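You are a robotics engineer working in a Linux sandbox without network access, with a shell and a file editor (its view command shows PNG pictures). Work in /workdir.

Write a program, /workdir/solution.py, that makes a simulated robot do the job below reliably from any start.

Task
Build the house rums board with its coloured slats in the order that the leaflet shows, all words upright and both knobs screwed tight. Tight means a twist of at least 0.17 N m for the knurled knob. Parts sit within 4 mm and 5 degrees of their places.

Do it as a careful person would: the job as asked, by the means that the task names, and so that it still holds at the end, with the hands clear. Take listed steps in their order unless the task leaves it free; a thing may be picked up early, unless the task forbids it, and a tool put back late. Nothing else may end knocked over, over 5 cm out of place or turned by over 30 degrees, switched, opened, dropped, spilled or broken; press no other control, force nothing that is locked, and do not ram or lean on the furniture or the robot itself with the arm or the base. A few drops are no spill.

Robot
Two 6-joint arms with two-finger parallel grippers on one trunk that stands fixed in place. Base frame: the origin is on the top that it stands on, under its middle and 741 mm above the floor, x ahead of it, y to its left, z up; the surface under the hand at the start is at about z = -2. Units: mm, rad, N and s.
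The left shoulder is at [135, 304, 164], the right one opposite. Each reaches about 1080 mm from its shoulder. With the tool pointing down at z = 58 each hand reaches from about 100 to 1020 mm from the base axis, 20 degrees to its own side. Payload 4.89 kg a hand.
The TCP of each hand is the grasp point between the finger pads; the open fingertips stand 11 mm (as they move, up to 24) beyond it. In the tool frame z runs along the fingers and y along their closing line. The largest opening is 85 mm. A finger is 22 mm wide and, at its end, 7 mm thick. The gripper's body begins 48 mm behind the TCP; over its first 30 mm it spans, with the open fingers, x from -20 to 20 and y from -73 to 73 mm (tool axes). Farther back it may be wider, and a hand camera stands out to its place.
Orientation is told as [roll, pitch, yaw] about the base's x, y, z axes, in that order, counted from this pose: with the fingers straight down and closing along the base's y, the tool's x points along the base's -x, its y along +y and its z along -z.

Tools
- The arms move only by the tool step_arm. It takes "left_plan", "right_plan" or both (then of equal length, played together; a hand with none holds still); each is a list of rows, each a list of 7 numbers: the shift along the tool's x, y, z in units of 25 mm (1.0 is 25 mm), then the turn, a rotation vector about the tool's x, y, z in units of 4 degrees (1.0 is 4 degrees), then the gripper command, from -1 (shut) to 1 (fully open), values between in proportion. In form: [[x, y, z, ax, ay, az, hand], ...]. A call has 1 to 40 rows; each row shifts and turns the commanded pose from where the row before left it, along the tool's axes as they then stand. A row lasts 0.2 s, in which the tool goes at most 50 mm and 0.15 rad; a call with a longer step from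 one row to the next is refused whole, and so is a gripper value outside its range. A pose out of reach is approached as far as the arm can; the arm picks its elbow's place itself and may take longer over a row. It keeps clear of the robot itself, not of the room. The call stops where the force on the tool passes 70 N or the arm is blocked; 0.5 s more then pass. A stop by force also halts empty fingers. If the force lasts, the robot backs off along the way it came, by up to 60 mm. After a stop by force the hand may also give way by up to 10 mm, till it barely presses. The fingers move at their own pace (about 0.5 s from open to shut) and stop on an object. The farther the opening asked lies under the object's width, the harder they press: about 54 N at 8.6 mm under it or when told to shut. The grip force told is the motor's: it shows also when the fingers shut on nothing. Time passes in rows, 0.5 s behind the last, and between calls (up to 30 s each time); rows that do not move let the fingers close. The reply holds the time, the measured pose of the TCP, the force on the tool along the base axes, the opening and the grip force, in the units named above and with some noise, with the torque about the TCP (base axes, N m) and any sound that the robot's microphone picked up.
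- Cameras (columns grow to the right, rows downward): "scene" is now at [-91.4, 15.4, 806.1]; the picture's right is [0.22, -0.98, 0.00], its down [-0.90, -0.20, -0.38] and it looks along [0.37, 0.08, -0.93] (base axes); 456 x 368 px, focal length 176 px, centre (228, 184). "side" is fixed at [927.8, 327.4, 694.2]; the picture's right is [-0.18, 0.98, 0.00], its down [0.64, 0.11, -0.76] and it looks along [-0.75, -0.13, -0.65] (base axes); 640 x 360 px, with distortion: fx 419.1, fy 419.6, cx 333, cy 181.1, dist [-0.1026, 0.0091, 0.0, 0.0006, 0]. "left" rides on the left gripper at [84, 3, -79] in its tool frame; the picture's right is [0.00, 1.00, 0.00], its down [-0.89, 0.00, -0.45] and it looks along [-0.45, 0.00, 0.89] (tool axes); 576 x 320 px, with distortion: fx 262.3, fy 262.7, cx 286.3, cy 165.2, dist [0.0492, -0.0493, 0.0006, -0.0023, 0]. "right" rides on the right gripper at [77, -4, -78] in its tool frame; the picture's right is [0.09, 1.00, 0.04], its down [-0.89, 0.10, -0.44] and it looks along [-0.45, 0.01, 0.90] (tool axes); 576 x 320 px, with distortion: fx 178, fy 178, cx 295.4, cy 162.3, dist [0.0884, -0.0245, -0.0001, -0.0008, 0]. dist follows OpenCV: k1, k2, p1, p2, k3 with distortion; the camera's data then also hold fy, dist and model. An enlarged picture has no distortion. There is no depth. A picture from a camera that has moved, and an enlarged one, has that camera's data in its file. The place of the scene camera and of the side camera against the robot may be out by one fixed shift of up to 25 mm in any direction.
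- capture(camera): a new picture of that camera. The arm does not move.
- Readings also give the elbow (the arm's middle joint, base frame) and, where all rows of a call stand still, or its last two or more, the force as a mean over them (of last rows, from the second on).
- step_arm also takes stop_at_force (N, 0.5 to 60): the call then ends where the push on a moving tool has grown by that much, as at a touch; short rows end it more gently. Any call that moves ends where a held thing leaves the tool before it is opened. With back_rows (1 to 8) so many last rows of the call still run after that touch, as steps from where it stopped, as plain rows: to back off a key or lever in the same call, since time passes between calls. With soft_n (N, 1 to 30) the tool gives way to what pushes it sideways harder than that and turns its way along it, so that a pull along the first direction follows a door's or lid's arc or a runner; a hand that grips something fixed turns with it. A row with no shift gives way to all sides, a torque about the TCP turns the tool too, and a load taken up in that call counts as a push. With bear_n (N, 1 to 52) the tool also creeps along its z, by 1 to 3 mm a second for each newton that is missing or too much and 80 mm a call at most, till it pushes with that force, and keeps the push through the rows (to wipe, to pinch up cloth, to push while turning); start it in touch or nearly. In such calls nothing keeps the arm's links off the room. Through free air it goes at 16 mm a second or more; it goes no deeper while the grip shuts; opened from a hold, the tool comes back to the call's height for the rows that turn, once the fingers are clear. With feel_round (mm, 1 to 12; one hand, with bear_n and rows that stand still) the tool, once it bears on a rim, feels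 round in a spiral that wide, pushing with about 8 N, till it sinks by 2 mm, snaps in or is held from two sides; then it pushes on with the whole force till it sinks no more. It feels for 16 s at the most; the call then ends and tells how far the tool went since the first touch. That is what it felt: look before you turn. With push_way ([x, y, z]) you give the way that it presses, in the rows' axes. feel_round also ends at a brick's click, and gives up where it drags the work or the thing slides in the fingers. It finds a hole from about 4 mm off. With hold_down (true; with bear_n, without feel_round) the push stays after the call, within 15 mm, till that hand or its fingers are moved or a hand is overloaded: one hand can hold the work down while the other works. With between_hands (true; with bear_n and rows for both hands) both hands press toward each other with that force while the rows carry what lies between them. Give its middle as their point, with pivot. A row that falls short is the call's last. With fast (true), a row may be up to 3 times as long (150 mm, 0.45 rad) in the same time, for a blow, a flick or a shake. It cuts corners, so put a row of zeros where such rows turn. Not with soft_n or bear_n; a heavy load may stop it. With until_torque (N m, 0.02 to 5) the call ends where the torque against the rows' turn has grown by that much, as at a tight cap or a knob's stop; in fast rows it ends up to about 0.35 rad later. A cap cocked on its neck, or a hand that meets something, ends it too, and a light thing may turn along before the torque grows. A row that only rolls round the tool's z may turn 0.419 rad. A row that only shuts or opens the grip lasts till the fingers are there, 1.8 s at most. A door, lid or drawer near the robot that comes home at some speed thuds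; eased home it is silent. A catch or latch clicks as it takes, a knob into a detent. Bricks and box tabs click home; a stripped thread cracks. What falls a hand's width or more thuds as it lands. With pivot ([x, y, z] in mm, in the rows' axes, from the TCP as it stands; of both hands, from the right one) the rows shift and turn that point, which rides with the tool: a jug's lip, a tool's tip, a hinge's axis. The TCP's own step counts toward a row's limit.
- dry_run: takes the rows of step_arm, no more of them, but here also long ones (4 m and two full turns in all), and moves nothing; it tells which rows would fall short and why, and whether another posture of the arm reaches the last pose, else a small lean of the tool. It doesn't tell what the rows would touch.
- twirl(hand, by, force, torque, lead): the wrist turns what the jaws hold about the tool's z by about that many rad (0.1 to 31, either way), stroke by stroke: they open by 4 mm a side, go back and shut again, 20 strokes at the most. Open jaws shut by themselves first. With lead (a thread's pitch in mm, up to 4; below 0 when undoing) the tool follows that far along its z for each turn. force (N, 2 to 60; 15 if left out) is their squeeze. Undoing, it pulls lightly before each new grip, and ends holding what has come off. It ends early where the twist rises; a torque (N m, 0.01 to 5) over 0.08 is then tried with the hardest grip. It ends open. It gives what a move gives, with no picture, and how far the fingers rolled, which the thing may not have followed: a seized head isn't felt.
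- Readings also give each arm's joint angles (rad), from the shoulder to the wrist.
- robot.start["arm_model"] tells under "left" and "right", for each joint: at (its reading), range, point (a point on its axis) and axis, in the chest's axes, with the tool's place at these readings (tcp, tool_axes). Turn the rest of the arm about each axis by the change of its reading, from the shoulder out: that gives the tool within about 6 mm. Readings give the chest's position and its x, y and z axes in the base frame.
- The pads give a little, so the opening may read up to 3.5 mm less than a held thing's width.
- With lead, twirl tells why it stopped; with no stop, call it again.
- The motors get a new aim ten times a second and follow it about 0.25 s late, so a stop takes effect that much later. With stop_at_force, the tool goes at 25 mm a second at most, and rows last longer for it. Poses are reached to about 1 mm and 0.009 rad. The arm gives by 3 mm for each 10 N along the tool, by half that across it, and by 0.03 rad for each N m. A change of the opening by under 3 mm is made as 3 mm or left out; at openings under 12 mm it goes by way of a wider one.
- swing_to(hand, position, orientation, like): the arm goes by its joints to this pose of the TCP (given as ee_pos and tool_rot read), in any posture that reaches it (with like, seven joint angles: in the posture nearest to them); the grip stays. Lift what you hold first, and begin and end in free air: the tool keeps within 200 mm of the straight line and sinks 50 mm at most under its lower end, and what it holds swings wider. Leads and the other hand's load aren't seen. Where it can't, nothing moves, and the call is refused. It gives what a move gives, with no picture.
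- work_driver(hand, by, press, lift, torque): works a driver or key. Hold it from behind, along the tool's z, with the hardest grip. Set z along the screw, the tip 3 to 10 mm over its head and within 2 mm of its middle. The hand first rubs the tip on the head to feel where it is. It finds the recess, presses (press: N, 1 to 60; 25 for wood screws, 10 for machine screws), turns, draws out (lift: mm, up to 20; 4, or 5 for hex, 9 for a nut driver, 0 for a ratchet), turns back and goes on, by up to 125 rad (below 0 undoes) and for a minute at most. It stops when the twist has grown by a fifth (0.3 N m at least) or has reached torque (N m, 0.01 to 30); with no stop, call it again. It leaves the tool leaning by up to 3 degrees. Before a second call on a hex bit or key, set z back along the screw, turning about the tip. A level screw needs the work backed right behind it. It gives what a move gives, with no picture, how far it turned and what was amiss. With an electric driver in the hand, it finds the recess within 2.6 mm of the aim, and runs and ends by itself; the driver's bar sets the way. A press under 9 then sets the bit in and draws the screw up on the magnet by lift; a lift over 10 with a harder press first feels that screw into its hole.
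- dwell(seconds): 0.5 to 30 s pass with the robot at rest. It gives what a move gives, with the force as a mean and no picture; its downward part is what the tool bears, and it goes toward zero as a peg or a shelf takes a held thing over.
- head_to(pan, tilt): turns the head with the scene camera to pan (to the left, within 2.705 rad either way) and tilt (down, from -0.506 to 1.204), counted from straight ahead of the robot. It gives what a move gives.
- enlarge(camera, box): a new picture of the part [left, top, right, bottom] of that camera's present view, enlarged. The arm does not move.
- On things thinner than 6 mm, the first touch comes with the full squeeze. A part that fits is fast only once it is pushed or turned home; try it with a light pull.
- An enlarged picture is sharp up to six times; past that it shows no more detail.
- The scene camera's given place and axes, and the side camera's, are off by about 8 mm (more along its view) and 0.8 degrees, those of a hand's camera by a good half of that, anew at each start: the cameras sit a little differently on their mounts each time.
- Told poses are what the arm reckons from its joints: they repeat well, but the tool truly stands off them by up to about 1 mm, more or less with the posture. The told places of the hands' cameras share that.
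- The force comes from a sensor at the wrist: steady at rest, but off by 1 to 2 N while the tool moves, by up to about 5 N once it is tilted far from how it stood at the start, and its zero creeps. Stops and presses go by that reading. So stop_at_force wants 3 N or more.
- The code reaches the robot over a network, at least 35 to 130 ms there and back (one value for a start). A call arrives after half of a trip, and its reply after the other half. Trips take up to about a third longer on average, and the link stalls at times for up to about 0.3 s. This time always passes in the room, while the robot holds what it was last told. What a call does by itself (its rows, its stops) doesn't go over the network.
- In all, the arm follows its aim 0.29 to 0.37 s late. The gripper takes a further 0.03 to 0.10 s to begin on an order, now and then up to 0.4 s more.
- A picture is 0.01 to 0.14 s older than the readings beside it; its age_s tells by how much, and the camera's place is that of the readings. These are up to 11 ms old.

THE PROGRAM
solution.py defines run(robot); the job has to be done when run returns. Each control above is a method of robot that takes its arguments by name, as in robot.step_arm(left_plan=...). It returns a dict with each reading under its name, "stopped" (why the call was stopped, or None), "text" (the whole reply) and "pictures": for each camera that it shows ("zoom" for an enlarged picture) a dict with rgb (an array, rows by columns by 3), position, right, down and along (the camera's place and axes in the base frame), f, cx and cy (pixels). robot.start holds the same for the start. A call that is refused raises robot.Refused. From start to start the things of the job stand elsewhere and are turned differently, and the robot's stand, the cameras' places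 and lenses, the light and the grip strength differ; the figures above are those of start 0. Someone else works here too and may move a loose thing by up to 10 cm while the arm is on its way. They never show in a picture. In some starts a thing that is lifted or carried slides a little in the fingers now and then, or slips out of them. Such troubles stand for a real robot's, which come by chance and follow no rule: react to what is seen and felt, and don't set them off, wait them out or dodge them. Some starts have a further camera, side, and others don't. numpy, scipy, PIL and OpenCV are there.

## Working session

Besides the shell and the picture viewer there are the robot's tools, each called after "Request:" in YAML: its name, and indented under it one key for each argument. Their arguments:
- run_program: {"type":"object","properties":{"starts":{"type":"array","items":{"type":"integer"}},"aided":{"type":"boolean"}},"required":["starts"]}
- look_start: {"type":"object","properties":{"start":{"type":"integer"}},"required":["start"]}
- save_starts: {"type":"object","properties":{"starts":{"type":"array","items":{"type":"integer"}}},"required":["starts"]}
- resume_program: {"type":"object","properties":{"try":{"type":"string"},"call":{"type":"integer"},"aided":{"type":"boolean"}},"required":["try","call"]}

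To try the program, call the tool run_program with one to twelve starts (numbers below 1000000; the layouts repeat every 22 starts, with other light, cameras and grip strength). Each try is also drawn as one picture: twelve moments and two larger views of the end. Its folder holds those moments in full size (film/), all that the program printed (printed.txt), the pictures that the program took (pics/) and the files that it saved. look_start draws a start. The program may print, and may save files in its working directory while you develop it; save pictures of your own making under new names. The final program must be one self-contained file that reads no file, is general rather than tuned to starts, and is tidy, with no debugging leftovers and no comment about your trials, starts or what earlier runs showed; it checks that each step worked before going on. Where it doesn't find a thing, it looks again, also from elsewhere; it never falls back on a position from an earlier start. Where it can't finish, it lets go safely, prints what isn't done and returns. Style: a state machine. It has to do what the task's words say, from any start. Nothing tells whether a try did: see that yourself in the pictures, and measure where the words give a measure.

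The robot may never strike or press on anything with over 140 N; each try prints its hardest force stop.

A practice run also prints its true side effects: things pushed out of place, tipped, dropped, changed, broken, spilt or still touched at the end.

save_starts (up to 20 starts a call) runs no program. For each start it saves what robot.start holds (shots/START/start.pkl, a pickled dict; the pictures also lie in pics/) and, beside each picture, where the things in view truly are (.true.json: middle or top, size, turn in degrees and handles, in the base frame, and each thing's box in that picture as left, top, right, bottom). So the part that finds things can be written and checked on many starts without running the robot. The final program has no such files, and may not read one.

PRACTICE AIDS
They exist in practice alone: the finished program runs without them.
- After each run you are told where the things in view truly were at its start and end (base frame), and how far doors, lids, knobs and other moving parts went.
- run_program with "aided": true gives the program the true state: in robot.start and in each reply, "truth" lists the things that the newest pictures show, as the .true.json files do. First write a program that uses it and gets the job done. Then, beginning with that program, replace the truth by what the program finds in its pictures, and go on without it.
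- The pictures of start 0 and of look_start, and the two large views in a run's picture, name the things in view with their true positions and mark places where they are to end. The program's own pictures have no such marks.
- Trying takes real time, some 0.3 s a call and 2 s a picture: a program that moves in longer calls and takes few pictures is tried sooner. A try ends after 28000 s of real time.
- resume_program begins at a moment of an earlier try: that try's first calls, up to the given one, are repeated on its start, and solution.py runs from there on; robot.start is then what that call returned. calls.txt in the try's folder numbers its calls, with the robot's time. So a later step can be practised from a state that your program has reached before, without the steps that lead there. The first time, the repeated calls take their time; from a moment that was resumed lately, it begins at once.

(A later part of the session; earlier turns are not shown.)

```bash
cd /workdir && cat dev/src/30_camera.py dev/src/40_fit.py dev/src/50_bench.py
```

```text
# ------------------------------------------------------------------------------------ pictures

def sample(image, pixels):
    """The image's values at pixel places of any shape (..., 2); zero outside."""
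    pixels = np.asarray(pixels, np.float32) - np.float32(0.5)
    grid = pixels.reshape(pixels.shape[0], -1, 2)
    values = cv2.remap(image, grid, None, cv2.INTER_LINEAR)
    return values.reshape(pixels.shape[:-1] + image.shape[2:])


def shades(rgb, blur):
    """Logarithmic lightness, warmth and greenness: their steps don't depend on the light."""
    red, green, blue = cv2.split(np.log(cv2.GaussianBlur(rgb.astype(np.float32), (0, 0), blur) + 14))
    return cv2.merge([(red + green + blue) / 3, red - blue, green - (red + blue) / 2])


def camera_pose(data):
    axes = np.column_stack([data["right"], data["down"], data["along"]])
    return Pose(data["position"], Rotation.from_matrix(axes).as_matrix())


class Picture:
    """A picture with its lens and place. error is the camera's own six numbers of misplacement."""

    def __init__(self, data, error, covers=()):
        self.rgb = np.ascontiguousarray(data["rgb"])
        self.size = np.array(self.rgb.shape[1::-1])
        self.told = camera_pose(data)
        self.error = error
        self.covers = list(covers)
        self.focal = np.array([data["f"], data.get("fy", data["f"])])
        self.centre = np.array([data["cx"], data["cy"]])
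        self.distortion = data.get("dist")
        self._slopes = None

    @property
    def pose(self):
        return self.told @ Pose(self.error[:3], turn(self.error[3:]))

    def shift(self, vector):
        """Corrects the camera's place, for all of its pictures."""
        self.error[:3] += self.told.R.T @ vector

    def project(self, points):
        local = self.pose.inverse()(points)
        flat = local[..., :2] / np.maximum(local[..., 2:], 1.0)
        if self.distortion is not None:
            k1, k2, p1, p2, k3 = self.distortion
            widest = 1.1 * length(self.size / 2 / self.focal)
            x, y = np.moveaxis(flat / np.maximum(length(flat) / widest, 1)[..., None], -1, 0)
            r = x * x + y * y
            flat = flat * (1 + r * (k1 + r * (k2 + r * k3)))[..., None] + np.stack(
                [2 * p1 * x * y + p2 * (r + 2 * x * x), p1 * (r + 2 * y * y) + 2 * p2 * x * y], -1)
        return self.centre + self.focal * flat

    def pixels_per_mm(self, points):
        return self.focal[0] / np.maximum(self.pose.inverse()(points)[..., 2], 1.0)

    def shows(self, points, solids=(), margin=4):
        pixels = self.project(points)
        seen = ((pixels > margin) & (pixels < self.size - margin)).all(-1)
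        for solid in itertools.chain(self.covers, solids):
            seen &= ~solid.hides(points, self.pose.p)
        return seen

    @property
    def slopes(self):
        """Gradients of the shades along the columns and the rows."""
        if self._slopes is None:
            image = shades(self.rgb, 0.9)
            image[..., 1:] = 1.6 * cv2.GaussianBlur(image[..., 1:], (0, 0), 0.9)
            self._slopes = [cv2.Sobel(image, -1, *axis, scale=1 / 8) for axis in ((1, 0), (0, 1))]
        return self._slopes

    def shades_at(self, points):
        return sample(shades(self.rgb, 0.6), self.project(points))

    def shade_of(self, points):
        return np.median(self.shades_at(points), 0)


class Camera:
    """The head's camera, or that of an arm."""

    def __init__(self, robot, name, arm=None):
        self.robot, self.name, self.arm = robot, name, arm
        self.error = np.zeros(6)
        self.data = robot.capture(camera=name)["pictures"][name]
        self.mount = arm.pose.inverse() @ camera_pose(self.data) if arm else None

    def _picture(self, data):
        return Picture(data, self.error, self.arm.hand_solids() if self.arm else ())

    def capture(self):
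        self.data = self.robot.capture(camera=self.name)["pictures"][self.name]
        return self._picture(self.data)

    def _frame(self, points, margin, most):
        """The corners of the part of the present view that holds the points."""
        view = Picture(self.data, self.error)
        if self.arm:
            view.told = self.arm.pose @ self.mount
        pixels = np.clip(view.project(points), 0, view.size)
        border = margin * view.pixels_per_mm(points).mean()
        low, high = pixels.min(0) - border, pixels.max(0) + border
        half = view.size / 2 * np.clip(((high - low) / view.size).max(), 1 / most, 1)
        middle = np.clip((low + high) / 2, half, view.size - half)
        return middle - half, middle + half

    def _enlarge(self, low, high):
        box = [float(value) for value in (*low, *high)]
        return self.robot.enlarge(camera=self.name, box=box)["pictures"]["zoom"]

    def close_up(self, points, margin=10.0):
        """A picture enlarged so that it just holds the points, with a margin in mm."""
        low, high = self._frame(points, margin, 6)
        if high[0] - low[0] > 0.85 * self.data["rgb"].shape[1]:
            return self.capture()
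        return self._picture(self._enlarge(low, high))

    def finger_view(self):
        """A picture of the open fingers, placed in the tool's axes."""
        view = self.close_up(self.arm.pose(PADS.points))
        view.told, view.covers = self.arm.pose.inverse() @ view.told, []
        return view

    def mosaic(self, points):
        """One large picture of the points, joined from four enlarged ones."""
        whole = self.capture()
        low, high = self._frame(points, 0, 3)
        zoom = 1.9 * whole.size[0] / (high - low)[0]
        size = tuple(int(value) for value in zoom * (high - low))
        data = dict(self.data, f=zoom * whole.focal[0])
        data["cx"], data["cy"] = zoom * (whole.centre - low)

        def laid_out(source, image):
            k = data["f"] / source["f"]
            shift = [data[c] - 0.5 - k * (source[c] - 0.5) for c in ("cx", "cy")]
            matrix = np.array([[k, 0, shift[0]], [0, k, shift[1]]])
            return cv2.warpAffine(image.astype(np.float32), matrix, size, borderMode=cv2.BORDER_REPLICATE)

        backdrop = laid_out(self.data, whole.rgb)
        total, weights = 1e-3 * backdrop, 1e-3
        for corner in itertools.product((0, 0.47), repeat=2):
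            start = low + corner * (high - low)
            tile = self._enlarge(start, start + 0.53 * (high - low))
            inner = np.pad(np.ones(np.array(tile["rgb"].shape[:2]) - 4), 2)
            weight = laid_out(tile, np.minimum(ndimage.distance_transform_edt(inner), 30))[..., None]
            image = laid_out(tile, tile["rgb"])
            light, own = (cv2.blur((part + 5) * (weight > 0), (81, 81)) + 1e-3 for part in (backdrop, image))
            total, weights = total + weight * image * light / own, weights + weight
        return self._picture(dict(data, rgb=np.clip(total / weights, 0, 255).astype(np.uint8)))


# ------------------------------------------------------------------- matching models to pictures

GRAIN = 0.012           # slope of the shades that noise and wood grain stay under


def numbers_freedom(array, spread):
    """For a fit: the array's numbers may change by about these amounts."""
    start = array.copy()

    def apply(values):
        array[:] = start + values
    return apply, spread


class Match:
    """The edges that a picture shows near those points of a part's outline that are in view."""

    def __init__(self, part, picture, solids, reach):
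        self.part, self.picture = part, picture
        points, tangents = part.outline(picture)
        facing = ~np.any([solid.hides(part.at(points), picture.pose.p) for solid in part.solids], 0)
        seen = facing & picture.shows(part.at(points), solids)
        self.facing, self.points = facing.sum(), points[seen]
        self.pixels = picture.project(part.at(self.points))
        along = unit(picture.project(part.at(self.points + 0.1 * tangents[seen])) - self.pixels)
        self.normals = along @ np.array([[0, 1], [-1, 0]])
        scale = np.median(picture.pixels_per_mm(part.at(points)))
        self.tolerance = np.clip(0.5 * scale, 1.5, 4)
        self.reach = int(np.clip(reach * scale, 2.7 * self.tolerance, 40))
        self.noise = np.hypot(0.4, 0.15 * picture.pixels_per_mm(part.at(self.points)))
        self.offsets, self.merits = np.zeros((2, len(self.points), 4))
        if len(self.points):
            self._find_edges(along)

    def _find_edges(self, along):
        steps = np.arange(-self.reach - 1, self.reach + 2)
        places = (self.pixels[:, None, None] + steps[:, None, None] * self.normals[:, None, None]
                  + np.array([-2, 0, 2])[:, None] * along[:, None, None])
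        slopes = np.stack([sample(slope, places).mean(2) for slope in self.picture.slopes], -1)
        across, lengthwise = (length(np.einsum("nsck,nk->nsc", slopes, way)) for way in (self.normals, along))
        before, here, after = across[:, :-2], across[:, 1:-1], across[:, 2:]
        offsets = steps[1:-1] + (after - before) / np.maximum(4 * here - 2 * before - 2 * after, 1e-9)
        merits = ((here > before) & (here >= after)) * here ** 2 / (here ** 2 + GRAIN ** 2 + 3 * lengthwise[:, 1:-1] ** 2)
        merits *= np.sqrt(here / (here.max(1, keepdims=True) + 1e-9))
        best = np.argsort(-merits, 1)[:, :4]
        self.offsets = np.clip(np.take_along_axis(offsets, best, 1), -99, 99)
        self.merits = np.take_along_axis(merits, best, 1)

    def shifts(self):
        """How far the points have moved across the outline since they were matched, in pixels."""
        return ((self.picture.project(self.part.at(self.points)) - self.pixels) * self.normals).sum(-1)

    @property
    def hits(self):
        """How many of the points lie on an edge."""
        return (self.merits * np.exp(-(self.offsets / self.tolerance) ** 2 / 2)).max(1).sum()


def fit(parts, pictures, freedoms, others=(), reaches=(6, 3, 2)):
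    """Changes what is free till the parts' outlines lie on the pictures' edges. Reaches are in mm."""
    spread = np.concatenate([spread for _, spread in freedoms]).astype(float)
    splits = np.cumsum([len(spread) for _, spread in freedoms])[:-1]
    basis = np.diag(spread)[:, spread > 0]

    def apply(values):
        for (change, _), own in zip(freedoms, np.split(basis @ values, splits)):
            change(own)

    def shifts(values):
        apply(values)
        return np.concatenate([match.shifts() for match in matches])

    units = np.eye(basis.shape[1])
    values = np.zeros(len(units))
    for reach in reaches:
        solids = [solid for part in {*parts, *others} for solid in part.solids]
        matches = [Match(part, picture, solids, reach) for part in parts for picture in pictures]
        offsets, merits = (np.vstack([getattr(match, name) for match in matches]) for name in ("offsets", "merits"))
        widest = np.concatenate([np.full(len(match.points), match.reach / 2) for match in matches])
        noise = np.concatenate([match.noise for match in matches])
        # Points on one edge share their errors, so a match counts as a dozen measures at most.
        worth = np.concatenate([np.full(len(match.points), 12 / max(len(match.points), 100)) for match in matches])
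        rates = np.column_stack([shifts(values + 0.01 * way) / 0.01 for way in units])
        step = np.zeros(len(units))
        for share in np.linspace(1, 0, 10):
            blur = widest ** share * (2 * noise) ** (1 - share)
            pulls = merits * np.exp(-((offsets - (rates @ step)[:, None]) / blur[:, None]) ** 2 / 2)
            pull = pulls.sum(1) + 1e-9
            weighted = rates.T * worth * pull / (pull + 0.2) / (blur / 2) ** 2
            step = np.linalg.solve(weighted @ rates + units, weighted @ ((pulls * offsets).sum(1) / pull) - values)
        values += step
        apply(values)


def finger_depth(views):
    """By how much the camera sees its hand's fingers too far along the tool."""
    pads, tries = Part("pads", PADS, np.ones(1)), []
    for depth in range(-24, 25, 6):
        pads.pose = Pose(depth * Z)
        fit([pads], views, [pads.freedom((0, 0, 5, 0, 0, 0))], reaches=(3, 2, 1))
        tries.append((sum(Match(pads, view, [], 0).hits for view in views), pads.pose.p[2]))
    return max(tries)[1]


def scan(part, picture, plane, extent, cell, poses, solids=()):
    """Slides the part's edges that lie in a plane over it. Returns the best (score, pose) pairs."""
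    half = np.round(np.array(extent) / cell).astype(int)
    columns, rows = np.meshgrid(np.arange(-half[0], half[0] + 1), np.arange(-half[1], half[1] + 1))
    places = plane(cell * np.stack([columns, rows, 0 * rows], -1))
    pixels = picture.project(places)
    image = sample(shades(picture.rgb, np.clip(0.6 * cell * picture.pixels_per_mm(plane.p), 0.7, 9)), pixels)
    open_view = np.ones(picture.rgb.shape[:2], np.float32)
    for solid in itertools.chain(picture.covers, solids):
        if picture.pose.inverse()(solid.corners)[:, 2].min() > 5:
            cv2.fillConvexPoly(open_view, cv2.convexHull(picture.project(solid.corners).astype(np.int32)), 0)
    inside = ndimage.binary_erosion(sample(open_view, pixels) > 0.99, iterations=2)
    a, b = (cv2.Sobel(image, -1, *axis, scale=1 / 8) * np.float32([0.8, 1.6, 1.6]) for axis in ((1, 0), (0, 1)))
    energy = (a * a + b * b).sum(-1) + (2.5 * GRAIN) ** 2
    fields = [(inside * field.sum(-1) / energy).astype(np.float32) for field in (b * b - a * a, -2 * a * b)]
    best, which = np.full(rows.shape, -1.0), np.zeros(rows.shape, int)
    for index, pose in enumerate(poses):
        relative = plane.inverse() @ pose
        points, tangents = relative(part.size * part.shape.points), part.shape.tangents @ relative.R.T
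        flat = (abs(points[:, 2]) < 1) & (abs(tangents[:, 2]) < 0.5)
        cells = np.round(points[flat, :2] / cell).astype(int)
        low = np.minimum(cells.min(0), 0)
        angles = 2 * np.arctan2(tangents[flat, 1], tangents[flat, 0])
        score = 0
        for field, weights in zip(fields, (np.cos(angles), np.sin(angles))):
            kernel = np.zeros((np.maximum(cells.max(0), 0) - low + 1)[::-1], np.float32)
            np.add.at(kernel, tuple((cells - low).T[::-1]), weights / len(cells))
            score = score + cv2.filter2D(field, -1, kernel, anchor=(-low).tolist(), borderType=cv2.BORDER_CONSTANT)
        which[score > best] = index
        best = np.maximum(best, score)
    peaks = np.flatnonzero(best == ndimage.maximum_filter(best, 7))
    peaks = peaks[np.argsort(-best.flat[peaks])[:6]]
    return [(best.flat[peak], poses[which.flat[peak]].shifted(places.reshape(-1, 3)[peak] - plane.p)) for peak in peaks]


# ------------------------------------------------------------------------------ the table's map

WORK_MIDDLE, WORK_EXTENT = np.array([300.0, 0.0, 0.0]), (420, 620)
ON_TABLE = (6, 6, 0, 0, 0, 0.06)     # how a thing that stands on the table may differ from a guess
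ASLANT = (6, 6, 4, 0.06, 0.06, 0.06)     # the same for a part that fell
RESTING_HEIGHTS = (0, 16, 38)       # of the table, the slat block, and the foot or the post block
LEAST_SUPPORT = 0.5
NEARBY = (250, 250)                 # the region in which a thing that was moved is looked for
MAST = [Box(Pose(), (-25, -25, 0), (25, 25, 320)), Box(Pose(), (-50, -50, 0), (50, 50, 15)),
        Box(Pose(300 * Z, turn(-0.25 * Y)), (-25, -35, 0), (25, 35, 550))]

# Where the leaflet draws the slats, from the lowest up: in steps 3 to 7, and in the finished board.
SLATS_IN_STEPS = [(49.5, 216.8, 0), (150.5, 222.8, 0), (-151.5, 141.3, 0), (-51, 147.5, 0), (50, 153.5, 0)]
SLATS_IN_RESULT = [(-26.5, 36 + 7.7 * row, 0) for row in range(5)]


def pair_colours(wanted, offered):
    """For each wanted shade the index of the offered one like it, whatever the light on the two sets."""
    sets = [(np.array(own) - np.mean(own, 0)) * (0.7, 0.7, 1) for own in (wanted, offered)]
    wanted, offered = (own / np.sqrt((own ** 2).sum(1).mean()) for own in sets)
    return linear_sum_assignment(((wanted[:, None] - offered) ** 2).sum(-1))[1].tolist()


class Bench:
    """What is known of the table and the things on it."""

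    def __init__(self):
        self.size, self.table = np.ones(1), 0.0
        self.leaflet = Part("leaflet", LEAFLET, np.ones(1))
        self.foot, self.rail = Part("foot", FOOT, self.size), Part("rail", RAIL, self.size)
        self.slat_block = Part("slat block", SLAT_BLOCK, self.size)
        self.post_block = Part("post block", POST_BLOCK, self.size)
        self.slats = [Part("slat", SLAT, self.size, holder=self.slat_block) for _ in range(5)]
        self.posts = [Part("post", POST, self.size, holder=self.post_block) for _ in range(2)]
        self.knobs = [Part("knob", KNOB, self.size) for _ in range(2)]
        self.parts = [self.leaflet, self.foot, self.slat_block, self.post_block, self.rail,
                      *self.slats, *self.posts, *self.knobs]
        self.missing, self.fallen = set(), set()

    def forget(self):
        """Starts from a packed kit whose things are still to be found."""
        for index, slat in enumerate(self.slats):
            slat.local = Pose(self.size * (0, (index - 2) * SLOT_PITCH, SLOT_FLOOR))
        for index, post in enumerate(self.posts):
            post.local = Pose(self.size * (0, (index - 0.5) * POST_PITCH, SOCKET_FLOOR))
        self.missing = {part for part in self.parts if not part.holder}

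    def lose(self, part):
        part.give_to(None)
        self.missing.add(part)

    def with_riders(self, part):
        return [part, *(rider for rider in self.parts if rider.holder is part)]

    def landmarks(self, part):
        """What shows where a part is. Of the board these are foot and posts; the rest has too much play."""
        return [own for own in self.with_riders(part) if part is not self.foot or own.shape in (FOOT, POST)]

    def known(self, but=()):
        return [part for part in self.parts if not (part in self.missing or part.holder in self.missing or part in but)]

    def solids(self, but=()):
        return [solid for part in self.known(but) for solid in part.solids]

    def gaps(self, centres, radii, but=()):
        """How far each of the balls is from the nearest thing."""
        return np.min([box.distance(centres) for box in MAST + [hull for part in self.known(but) for hull in part.hulls]], 0) - radii

    def free_places(self, part):
        """Poses in which the part could stand on the table, well within both arms' reach."""
        spots = np.array(list(itertools.product(range(160, 500, 20), range(-300, 301, 20), [self.table])))
        spots = spots[length(abs(spots) - (60, 420, 0)) > 290]
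        room = np.minimum(self.gaps(spots, 0, [part]), self.gaps(spots + 150 * Z, 30, [part]))
        places = []
        for _ in range(3):
            spot = spots[np.argmax(room)]
            room[length(spots - spot) < 90] = 0
            places += [upright(spot, yaw) for yaw in np.radians(range(0, 360, 45))]
        return places

    def support(self, parts, picture, share=0.15):
        """How well the picture bears out the parts' places, from 0 to 1. It must show that share of them."""
        solids = self.solids(parts) + [solid for part in parts for solid in part.solids]
        matches = [Match(part, picture, solids, 0) for part in parts]
        hits, seen, facing = np.sum([(match.hits, len(match.points), match.facing) for match in matches], 0)
        return hits / max(seen, share * facing, 1)

    def refine(self, part, pictures, spread=ON_TABLE, reaches=(6, 3, 2), frame=None, also=()):
        """Fits a part with all that rides on it. Returns the support of the first picture."""
        group = self.landmarks(part)
        fit(group, pictures, [part.freedom(spread, frame), *also], self.known(), reaches)
        return self.support(group, pictures[0])

    def hue_gap(self, part, picture, shade):
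        """How far the hue where the part is taken to be differs from that of the shade."""
        points = part.flesh[picture.shows(part.flesh, self.solids(self.with_riders(part)))]
        return np.median(length((picture.shades_at(points) - shade)[:, 1:])) if len(points) else np.nan

    def merit(self, part, picture):
        """The support for a part that is looked for. It must stand free, and a loose piece must have its own hue."""
        if any(solid.distance(part.middle) < -3 for solid in self.solids(self.with_riders(part))):
            return 0
        support = self.support(self.landmarks(part), picture, 0.45)
        if part in self.fallen:
            return support - max(0, np.nan_to_num(self.hue_gap(part, picture, part.shade), nan=1) - 0.15)
        around = level(part.middle) + circle(length(part.corners[0] - part.middle) + 20, self.table, count=24)
        return support * (self.hue_gap(part, picture, picture.shade_of(around)) > (0.25 if part.shape is KNOB else 0.08))

    def search(self, part, picture, middle=WORK_MIDDLE, extent=WORK_EXTENT):
        """Slides and turns a thing, as it lies, to its best place in a region. Returns the merit of that place."""
        part.pose = part.pose.shifted(level(middle - part.middle))
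        top, best = part.top, (0, part.pose)
        yaws = [0] if part.shape is KNOB else np.radians(np.arange(-90, 90, 2.5))
        poses = [part.pose.turned(yaw * top.R[:, 2], top.p) for yaw in yaws]
        others = [] if part in self.fallen else self.solids(self.with_riders(part))
        for _, part.pose in scan(part, picture, top, extent, 1.5 if part.shape is KNOB else 2.5, poses, others):
            self.refine(part, [picture], ASLANT if part in self.fallen else ON_TABLE, (6, 5, 3, 2))
            best = max(best, (self.merit(part, picture), part.pose), key=first)
        merit, part.pose = best
        return merit

    def settle(self, part, tries):
        """Takes the best of the (merit, pose) pairs, if it is good enough. Else the part keeps the first pose."""
        merit, pose = max(tries, key=first)
        found = merit >= part.shape.sure
        part.pose = pose if found else tries[0][1]
        if found:
            self.missing.discard(part)
        return found

    def find(self, part, picture, *region):
        """Looks for a missing thing: upright on the table, or, if it fell, on any side and on other things too."""
        tries, postures = [(0, part.pose)], [(0, 0)]
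        if part in self.fallen:
            postures = itertools.product([0] if part.shape is KNOB else [0, np.pi / 2], RESTING_HEIGHTS)
        for roll, height in postures:
            part.lay(turn(roll * X), self.table + height)
            tries.append((self.search(part, picture, *region), part.pose))
        return self.settle(part, tries)

    def track(self, part, picture):
        """Finds a thing where it was, or near there if it has been moved."""
        tries = [(0, part.pose), (self.refine(part, [picture]) + 0.05, part.pose)]
        return self.settle(part, [*tries, (self.search(part, picture, part.middle, NEARBY), part.pose)])

    def find_size(self, picture):
        """Sets the kit's size to what the foot seems to have in the picture."""
        tries = []
        for self.size[:] in (0.93, 1.0, 1.07):
            self.search(self.foot, picture)
            support = self.refine(self.foot, [picture], reaches=(10, 6, 3), also=[numbers_freedom(self.size, [0.04])])
            tries.append((support, self.size[0]))
        self.size[:] = max(tries)[1]

    def find_leaflet(self, camera):
        """Returns a close-up of the leaflet, or None."""
        leaflet, view = self.leaflet, camera.capture()
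        planes = [upright((x, 0, self.table), yaw) @ SHEET
                  for x in range(340, 860, 35) for yaw in np.radians(range(-130, -49, 8))]
        hits = [hit for plane in planes for hit in scan(leaflet, view, plane @ Pose(150 * Y), (750, 400), 7, [plane])]
        leaflet.pose = max(hits, key=first)[1]
        fit([leaflet], [view], [leaflet.freedom((20, 20, 20, 0, 0, 0.08))], reaches=(20, 12, 8))
        view = camera.close_up(leaflet.corners)
        fit([leaflet], [view], [leaflet.freedom((10, 10, 10, 0.03, 0.03, 0.04))], reaches=(8, 5, 3))
        if self.support([leaflet], view, 0.5) < 0.7:
            return None
        eye = view.pose.p
        stretch = (eye[2] - self.table) / (eye[2] - leaflet.pose.p[2])      # it stands on the table
        leaflet.pose = Pose(eye + stretch * (leaflet.pose.p - eye), leaflet.pose.R)
        leaflet.size *= stretch
        self.missing.discard(leaflet)
        return view

    def drawn_shades(self, picture, places):
        stroke = np.linspace((-10, 1.9, 0), (10, -1.9, 0), 15)
        return [picture.shade_of(self.leaflet.at(stroke + place)) for place in places]

    def slat_shades(self, picture):
        ridge = np.linspace((-70, 0, SLAT_HEIGHT), (70, 0, SLAT_HEIGHT), 41)
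        return [picture.shade_of(slat.at(ridge)) for slat in self.slats]
```

```bash
cd /workdir && cat dev/src/60_arm.py dev/src/70_steps.py
```

```text
# ---------------------------------------------------------------------------------------- arms

UPPER_ARM, FOREARM, WRIST, SIDE_OFFSET, TOOL_LENGTH = 425.0, 392.0, 100.0, 134.0, 242.0
STRETCH = UPPER_ARM + FOREARM - 12
FINGERTIP = 24.0        # how far the shut fingers stand beyond the TCP
FULL_OPENING = 85.0
SKYLINE = 285.0         # nothing on the table is higher


class Setback(Exception):
    """A step did not work as planned."""


def hand_balls(opening, load=()):
    """Centres, in the tool's axes, and radii of balls that fill the gripper and the points of its load."""
    back = 11 * (opening / FULL_OPENING) ** 2
    finger = [(-6, 4, 19 - back, 5), (6, 4, 19 - back, 5), (0, 7, -5, 12), (0, 18, -32, 19)]
    balls = [(x, side * (opening / 2 + y), z, r) for x, y, z, r in finger for side in (-1, 1)]
    balls += [(0, y, -68, 21) for y in (-48, -20, 20, 48)]
    balls += [(0, 0, z, 41) for z in (-135, -170, -205, -242)]
    balls += [(-44, y, z, 16) for y in (-6, 6) for z in (-99, -120)]
    balls += [(80, 0, -104, 22), (52, 0, -118, 12)]
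    balls = np.array(balls + [(*point, 1) for point in load])
    return balls[:, :3], balls[:, 3]


class Arm:
    """One arm. Its polar coordinates are the wrist's azimuth, radius and height, and its three angles."""

    def __init__(self, robot, side):
        self.robot, self.side = robot, side
        self.sign = 1 if side == "right" else -1
        self.reply = robot.start
        self.base = np.add(robot.start["arm_model"][side]["point"][0], robot.start["chest position"])
        self.aim = self.pose
        self.opening = FULL_OPENING
        self.load = None
        self.parked = False
        self.camera = Camera(robot, side, self)

    def reading(self, name):
        return np.array(self.reply[f"{self.side}_{name}"], float)

    @property
    def pose(self):
        return Pose(self.reading("ee_pos"), Rotation.from_euler("xyz", self.reading("tool_rot")).as_matrix() @ DOWN)

    @property
    def width(self):
        return float(self.reading("width"))

    # The arm's shape.

    def polar(self, pose):
        x, y, height = pose(-TOOL_LENGTH * Z) - self.base
        radius = np.sqrt(max(x * x + y * y - SIDE_OFFSET ** 2, 1.0))
        azimuth = wrap(np.arctan2(y, x) - self.sign * np.arctan2(SIDE_OFFSET, radius))
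        angles = Rotation.from_matrix(turn(-azimuth * Z) @ pose.R @ DOWN).as_euler("YXZ")
        return np.array([azimuth, radius, height, *angles])

    def from_polar(self, polar):
        azimuth, radius, height, *angles = polar
        wrist = Pose((radius, self.sign * SIDE_OFFSET, height), Rotation.from_euler("YXZ", angles).as_matrix() @ DOWN)
        return upright(self.base, azimuth) @ wrist @ Pose(TOOL_LENGTH * Z)

    @staticmethod
    def forearm_end(polar):
        return np.array([polar[1], 0, polar[2]]) - WRIST * turn(polar[3] * Y) @ X

    def spans(self, pose):
        polar = self.polar(pose)
        return polar[1] > 130 and length(self.forearm_end(polar)) < STRETCH and (abs(polar[3:]) < (1.9, 1.2, 2.95)).all()

    def balls(self, pose, opening, load=()):
        """Centres and radii of balls that fill the hand and the arm."""
        centres, radii = hand_balls(opening, load)
        polar = self.polar(pose)
        end = self.forearm_end(polar)
        bend = (UPPER_ARM ** 2 + length(end) ** 2 - FOREARM ** 2) / (2 * UPPER_ARM * length(end))
        elbow = UPPER_ARM * turn(-np.arccos(np.clip(bend, -1, 1)) * Y) @ unit(end)
        side = self.sign * SIDE_OFFSET * Y
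        wrist = side + (polar[1], 0, polar[2])
        links = [(side, elbow + side, 62), (elbow, end, 45), (end - 0.1 * side, end + side, 43),
                 (wrist + 1.15 * (end + side - wrist), wrist, 43)]
        frame = upright(self.base, polar[0])
        return (np.vstack([pose(centres), *(frame(np.linspace(a, b, 9)) for a, b, _ in links)]),
                np.concatenate([radii, *(np.full(9, radius) for _, _, radius in links)]))

    def hand_solids(self):
        """Blocks around what the hand's own camera sees of the gripper."""
        half = self.width / 2
        tip = FINGERTIP - 11 * (self.width / FULL_OPENING) ** 2
        solids = [Box(self.pose, (-22, -45, -110), (22, 45, -48))]
        for side in (-1, 1):
            solids += [Box(self.pose, (-13, side * (half - 1.5), tip - 45), (13, side * (half + 16), tip)),
                       Box(self.pose, (-20, side * (half - 1.5), -90), (20, side * (half + 42), tip - 36)),
                       Box(self.pose, (-21, side * half / 2, -90), (21, side * 76, tip - 52))]
        return solids

    def solids(self):
        """Blocks around the whole arm."""
        balls = zip(*self.balls(self.pose, self.width))
        return self.hand_solids() + [Box(Pose(centre, self.pose.R), [-r] * 3, [r] * 3) for centre, r in balls if r > 15]

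    @property
    def load_points(self):
        return self.load.local(self.load.skin) if self.load else ()

    # Ways through the air.

    def route(self, start, goal, load=(), floor=SKYLINE, stride=1.0):
        """Poses that lead up till hand and load are above the floor, round to over the goal, and down to it."""
        centres, radii = hand_balls(0, load)

        def deficit(pose):
            return max(0, floor - (pose(centres)[:, 2] - radii).min())

        def way_up(pose):
            polar, rise = self.polar(pose), deficit(pose)
            x, _, z = self.forearm_end(polar)
            straight = np.clip(np.sqrt(max(STRETCH ** 2 - x * x, 0)) - z, 0, rise)
            inward = max(0, x - np.sqrt(max(STRETCH ** 2 - (z + rise) ** 2, 0)))
            return [polar + (0, 0, straight, 0, 0, 0), polar + (0, -inward, rise, 0, 0, 0)]

        out, back = way_up(start), way_up(goal)
        spot = [np.array([other[0], *end[1:5], (end[5] + other[5]) / 2])    # upright, the arm turns on the spot
                for end, other in ((out[1], back[1]), (back[1], out[1])) if end[2] > 720 and end[1] < 200]
        poses = [self.from_polar(out[0])]
        for a, b in itertools.pairwise([*out, *spot, *back[::-1]]):
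            azimuth, radius, height, *angles = abs(b - a)
            way = length([azimuth * (max(a[1], b[1]) + 50), radius, height])
            count = int(np.ceil(max(way / 42, abs((b - a)[[0, 5]].sum()) / 0.135, azimuth / 0.12,
                                    length(angles[:2]) / 0.1, angles[2] / 0.2) / stride))
            stretch = [self.from_polar(polar) for polar in np.linspace(a, b, count + 1)[1:]]
            aloft = a is not out[0] and b is not back[0]
            poses += [pose.shifted(aloft * deficit(pose) * Z) for pose in stretch]
        return [*poses, goal]

    def _rows(self, poses):
        rows, last = [], self.aim
        for pose in poses:
            step = last.inverse() @ pose
            row = [*step.p / 25, *np.degrees(turn_vector(step.R)) / 4, 2 * self.opening / FULL_OPENING - 1]
            rows.append([float(value) for value in row])
            last = pose
        return rows

    def can_follow(self, poses):
        return "short" not in self.robot.dry_run(**{f"{self.side}_plan": self._rows(poses)})["text"]

    # Moves.

    def _step(self, poses, **options):
        self.parked = False
        self.reply = self.robot.step_arm(**{f"{self.side}_plan": self._rows(poses)}, **options)
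        return self.reply["stopped"]

    def follow(self, corners, step=45.0, angle=0.14, **options):
        """Moves through the poses, by that much a row at most. Returns why it stopped early, or None."""
        poses = [self.aim]
        for corner in corners:
            start = poses[-1]
            count = int(max(length(corner.p - start.p) / step, start.angle_to(corner) / angle) + 0.99)
            poses += [start.toward(corner, (index + 1) / count) for index in range(count)]
        for batch in (poses[index:index + 40] for index in range(1, len(poses), 40)):
            goal, stopped = batch[-1], self._step(batch, **options)
            if stopped or length(self.pose.p - goal.p) > 5 or self.pose.angle_to(goal) > 0.05:
                steady = self.aim.angle_to(goal) < 0.02 and self.aim.angle_to(self.pose) < 0.02
                self.aim = Pose(self.pose.p, self.aim.R if steady else self.pose.R)
                return stopped or "out of reach"
            self.aim = goal.toward(self.pose, 0.3)
        return None

    def move(self, *corners, **options):
        stopped = self.follow(corners, **options)
        if stopped:
            raise Setback(f"the {self.side} arm: {stopped}")

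    def travel(self, goal, floor=SKYLINE):
        self.move(*self.route(self.aim, goal, self.load_points, floor))

    def feel(self, *corners, force=5, step=5.0):
        """Moves slowly through the poses. Returns whether it touched something on the way."""
        stopped = self.follow(corners, step, stop_at_force=force)
        if stopped and "force" not in stopped:
            raise Setback(f"the {self.side} arm: {stopped}")
        return bool(stopped)

    def rise(self, height, step=6.0):
        self.move(self.aim.shifted(height * Z), step=step)

    def grip(self, opening):
        self.opening = opening
        self._step([self.aim])
        return self.width

    def twirl(self, **options):
        self.reply = self.robot.twirl(hand=self.side, **options)
        self.aim, self.opening = self.pose, self.width
        return self.reply["stopped"]

    def bear(self, depth, angle=0.0):
        """Leans along the tool on what it holds fast, and turns it clockwise. Returns the torque at rest."""
        goal = self.aim @ Pose(depth * Z, turn(angle * Z))
        stopped = self._step([self.aim.toward(goal, 0.5), goal, goal])
        self.aim = self.pose if stopped else goal
        if stopped:
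            raise Setback(f"the {self.side} arm: {stopped}")
        return self.reading("moment")[2]

    def park(self):
        if not self.parked:
            self.travel(self.from_polar([1.9 * self.sign, 190, 738, 0, 0, 0]))
            self.parked = True


# ------------------------------------------------------------------------ the steps of the build

# tool: the TCP's pose in the part's axes. direct: whether the part can be put in with this grip.
Grip = namedtuple("Grip", "tool width cost direct")
# seat: where the part is to go, in the step's frame. final: into the board, not just to a handier place.
Plan = namedtuple("Plan", "arm grip seat final")

HALF_TURNS = (0, np.pi)
LEANS = np.radians((0, -20, 20, -40, 40))
FINGER_ROOM = 19.0      # by how much the fingers open wider than the part
BETWEEN_POSTS = 82.0    # how far under the posts' shoulders the TCP can go


class Step:
    """One part's way to its seat."""
    spins = HALF_TURNS      # the ways in which the part may be turned on its seat
    release = 0.0           # height over the seat at which the part is let go
    look_height = 6.0       # height over the entry from which the joint is seen well
    play = 2.5              # how far the part may be off and still go in

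    def __init__(self, bench, part, name, place, entry):
        self.bench, self.part, self.name = bench, part, name
        self.size = bench.size[0]
        self.place = self.size * np.array(place)
        self.entry = self.size * entry      # height over the seat at which the part meets the board
        self.home = part.pose               # where the part was last taken from
        self.done = False

    @property
    def frame(self):
        return self.bench.foot.pose

    @property
    def seats(self):
        return [upright(self.place, spin) for spin in self.spins]

    def seated(self, height=3.5):
        """Whether the part is in its place, or at most that far over it."""
        misses = [(self.frame @ seat).inverse() @ self.part.pose for seat in self.seats]
        return any(length(miss.p[:2]) < 4 and abs(miss.p[2]) < height and miss.angle_to(Pose()) < 0.08 for miss in misses)

    def grip(self, place, yaw, lean, direct):
        """A grip at that place of the part, raised where the fingertips would come too near its lowest edge."""
        part = self.part
        tool = fingers_down(place, yaw, lean)
        width = self.size * abs(tool.R[:, 1]) @ (part.shape.high - part.shape.low)
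        tips = (part.pose @ tool)(rectangle(22, 0, FINGERTIP))[:, 2].min()
        floor = part.holder.corners[:, 2].max() if part.holder is self.bench.slat_block else part.corners[:, 2].min()
        return Grip(tool.shifted(max(0, floor + 2.5 - tips) * part.pose.R[2]), width, 3 * abs(lean), direct)

    def joint(self):
        """Points around what is to be seen as the part goes in."""
        return self.part.corners

    def fit_joint(self, views, also):
        self.bench.refine(self.bench.foot, views, (1, 1, 0, 0, 0, 0), (3, 2, 1), also=also)


class PostStep(Step):
    play = 0.9

    def __init__(self, bench, part, name, side):
        super().__init__(bench, part, name, (side * SOCKET_PLACE, 0, SOCKET_FLOOR), FOOT_HEIGHT - SOCKET_FLOOR)
        self.spins = (np.pi if side > 0 else 0,)

    def grips(self):
        place = (self.size * POST_HEIGHT - 4) * Z
        return [self.grip(place, quarter * np.pi / 2, lean, True) for quarter in range(4) for lean in LEANS]

    def joint(self):
        return self.part.at(rectangle(40, 40, -5))


class SlatStep(Step):
    OFFSET = 19.5       # held this far off its middle, the slat lets gripper and camera in between the posts

    def __init__(self, bench, part, name, row):
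        height = FOOT_HEIGHT + row * SLAT_HEIGHT
        super().__init__(bench, part, name, (0, 0, height), SOCKET_FLOOR + POST_HEIGHT - height)
        self.release = max(0.0, self.entry - BETWEEN_POSTS - 35.5)

    def grips(self):
        return [self.grip(x * heading(spin) + 35.5 * np.cos(lean) * Z, spin, lean, (x, lean) == (self.OFFSET, 0))
                for spin in HALF_TURNS for x in (-65, -25, self.OFFSET, 65) for lean in LEANS]


class RailStep(Step):
    def __init__(self, bench, part, name):
        super().__init__(bench, part, name, (0, 0, SOCKET_FLOOR + POST_HEIGHT), STUD_TOP - POST_HEIGHT)

    def grips(self):
        return [self.grip(x * X, spin, lean, x == 0) for spin in HALF_TURNS for x in (0, -45, 45) for lean in LEANS]


class KnobStep(Step):
    spins = np.radians(range(0, 360, 30))
    look_height = 28.0
    play = 1.8

    def __init__(self, bench, part, name, post):
        self.post, self.tight = post, False
        thread = STUD_TOP - POST_HEIGHT - RAIL_HEIGHT
        super().__init__(bench, part, name, -thread * Z, thread)

    @property
    def frame(self):
        return Pose(self.post.at(np.array([STUD_PLACE, 0, STUD_TOP])))

    def seated(self, height=3.5):
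        miss = self.part.pose.p - self.frame(self.place)
        return length(miss[:2]) < 6 and abs(miss[2]) < height

    def grips(self):
        return [self.grip(FINGERTIP * np.sin(lean) * heading(spin), spin, lean, lean == 0)._replace(width=self.size * KNOB_WIDTH)
                for spin in self.spins for lean in LEANS]

    def joint(self):
        return np.vstack([self.part.corners, self.frame(rectangle(30, 30, -10))])

    def fit_joint(self, views, also):
        """The rail can hold a post aslant in its socket."""
        super().fit_joint(views[1:], also)
        self.bench.refine(self.post, views, (0, 0, 0, 0.015, 0.015, 0), (5, 3, 1.5, 1), self.post.pose)
```

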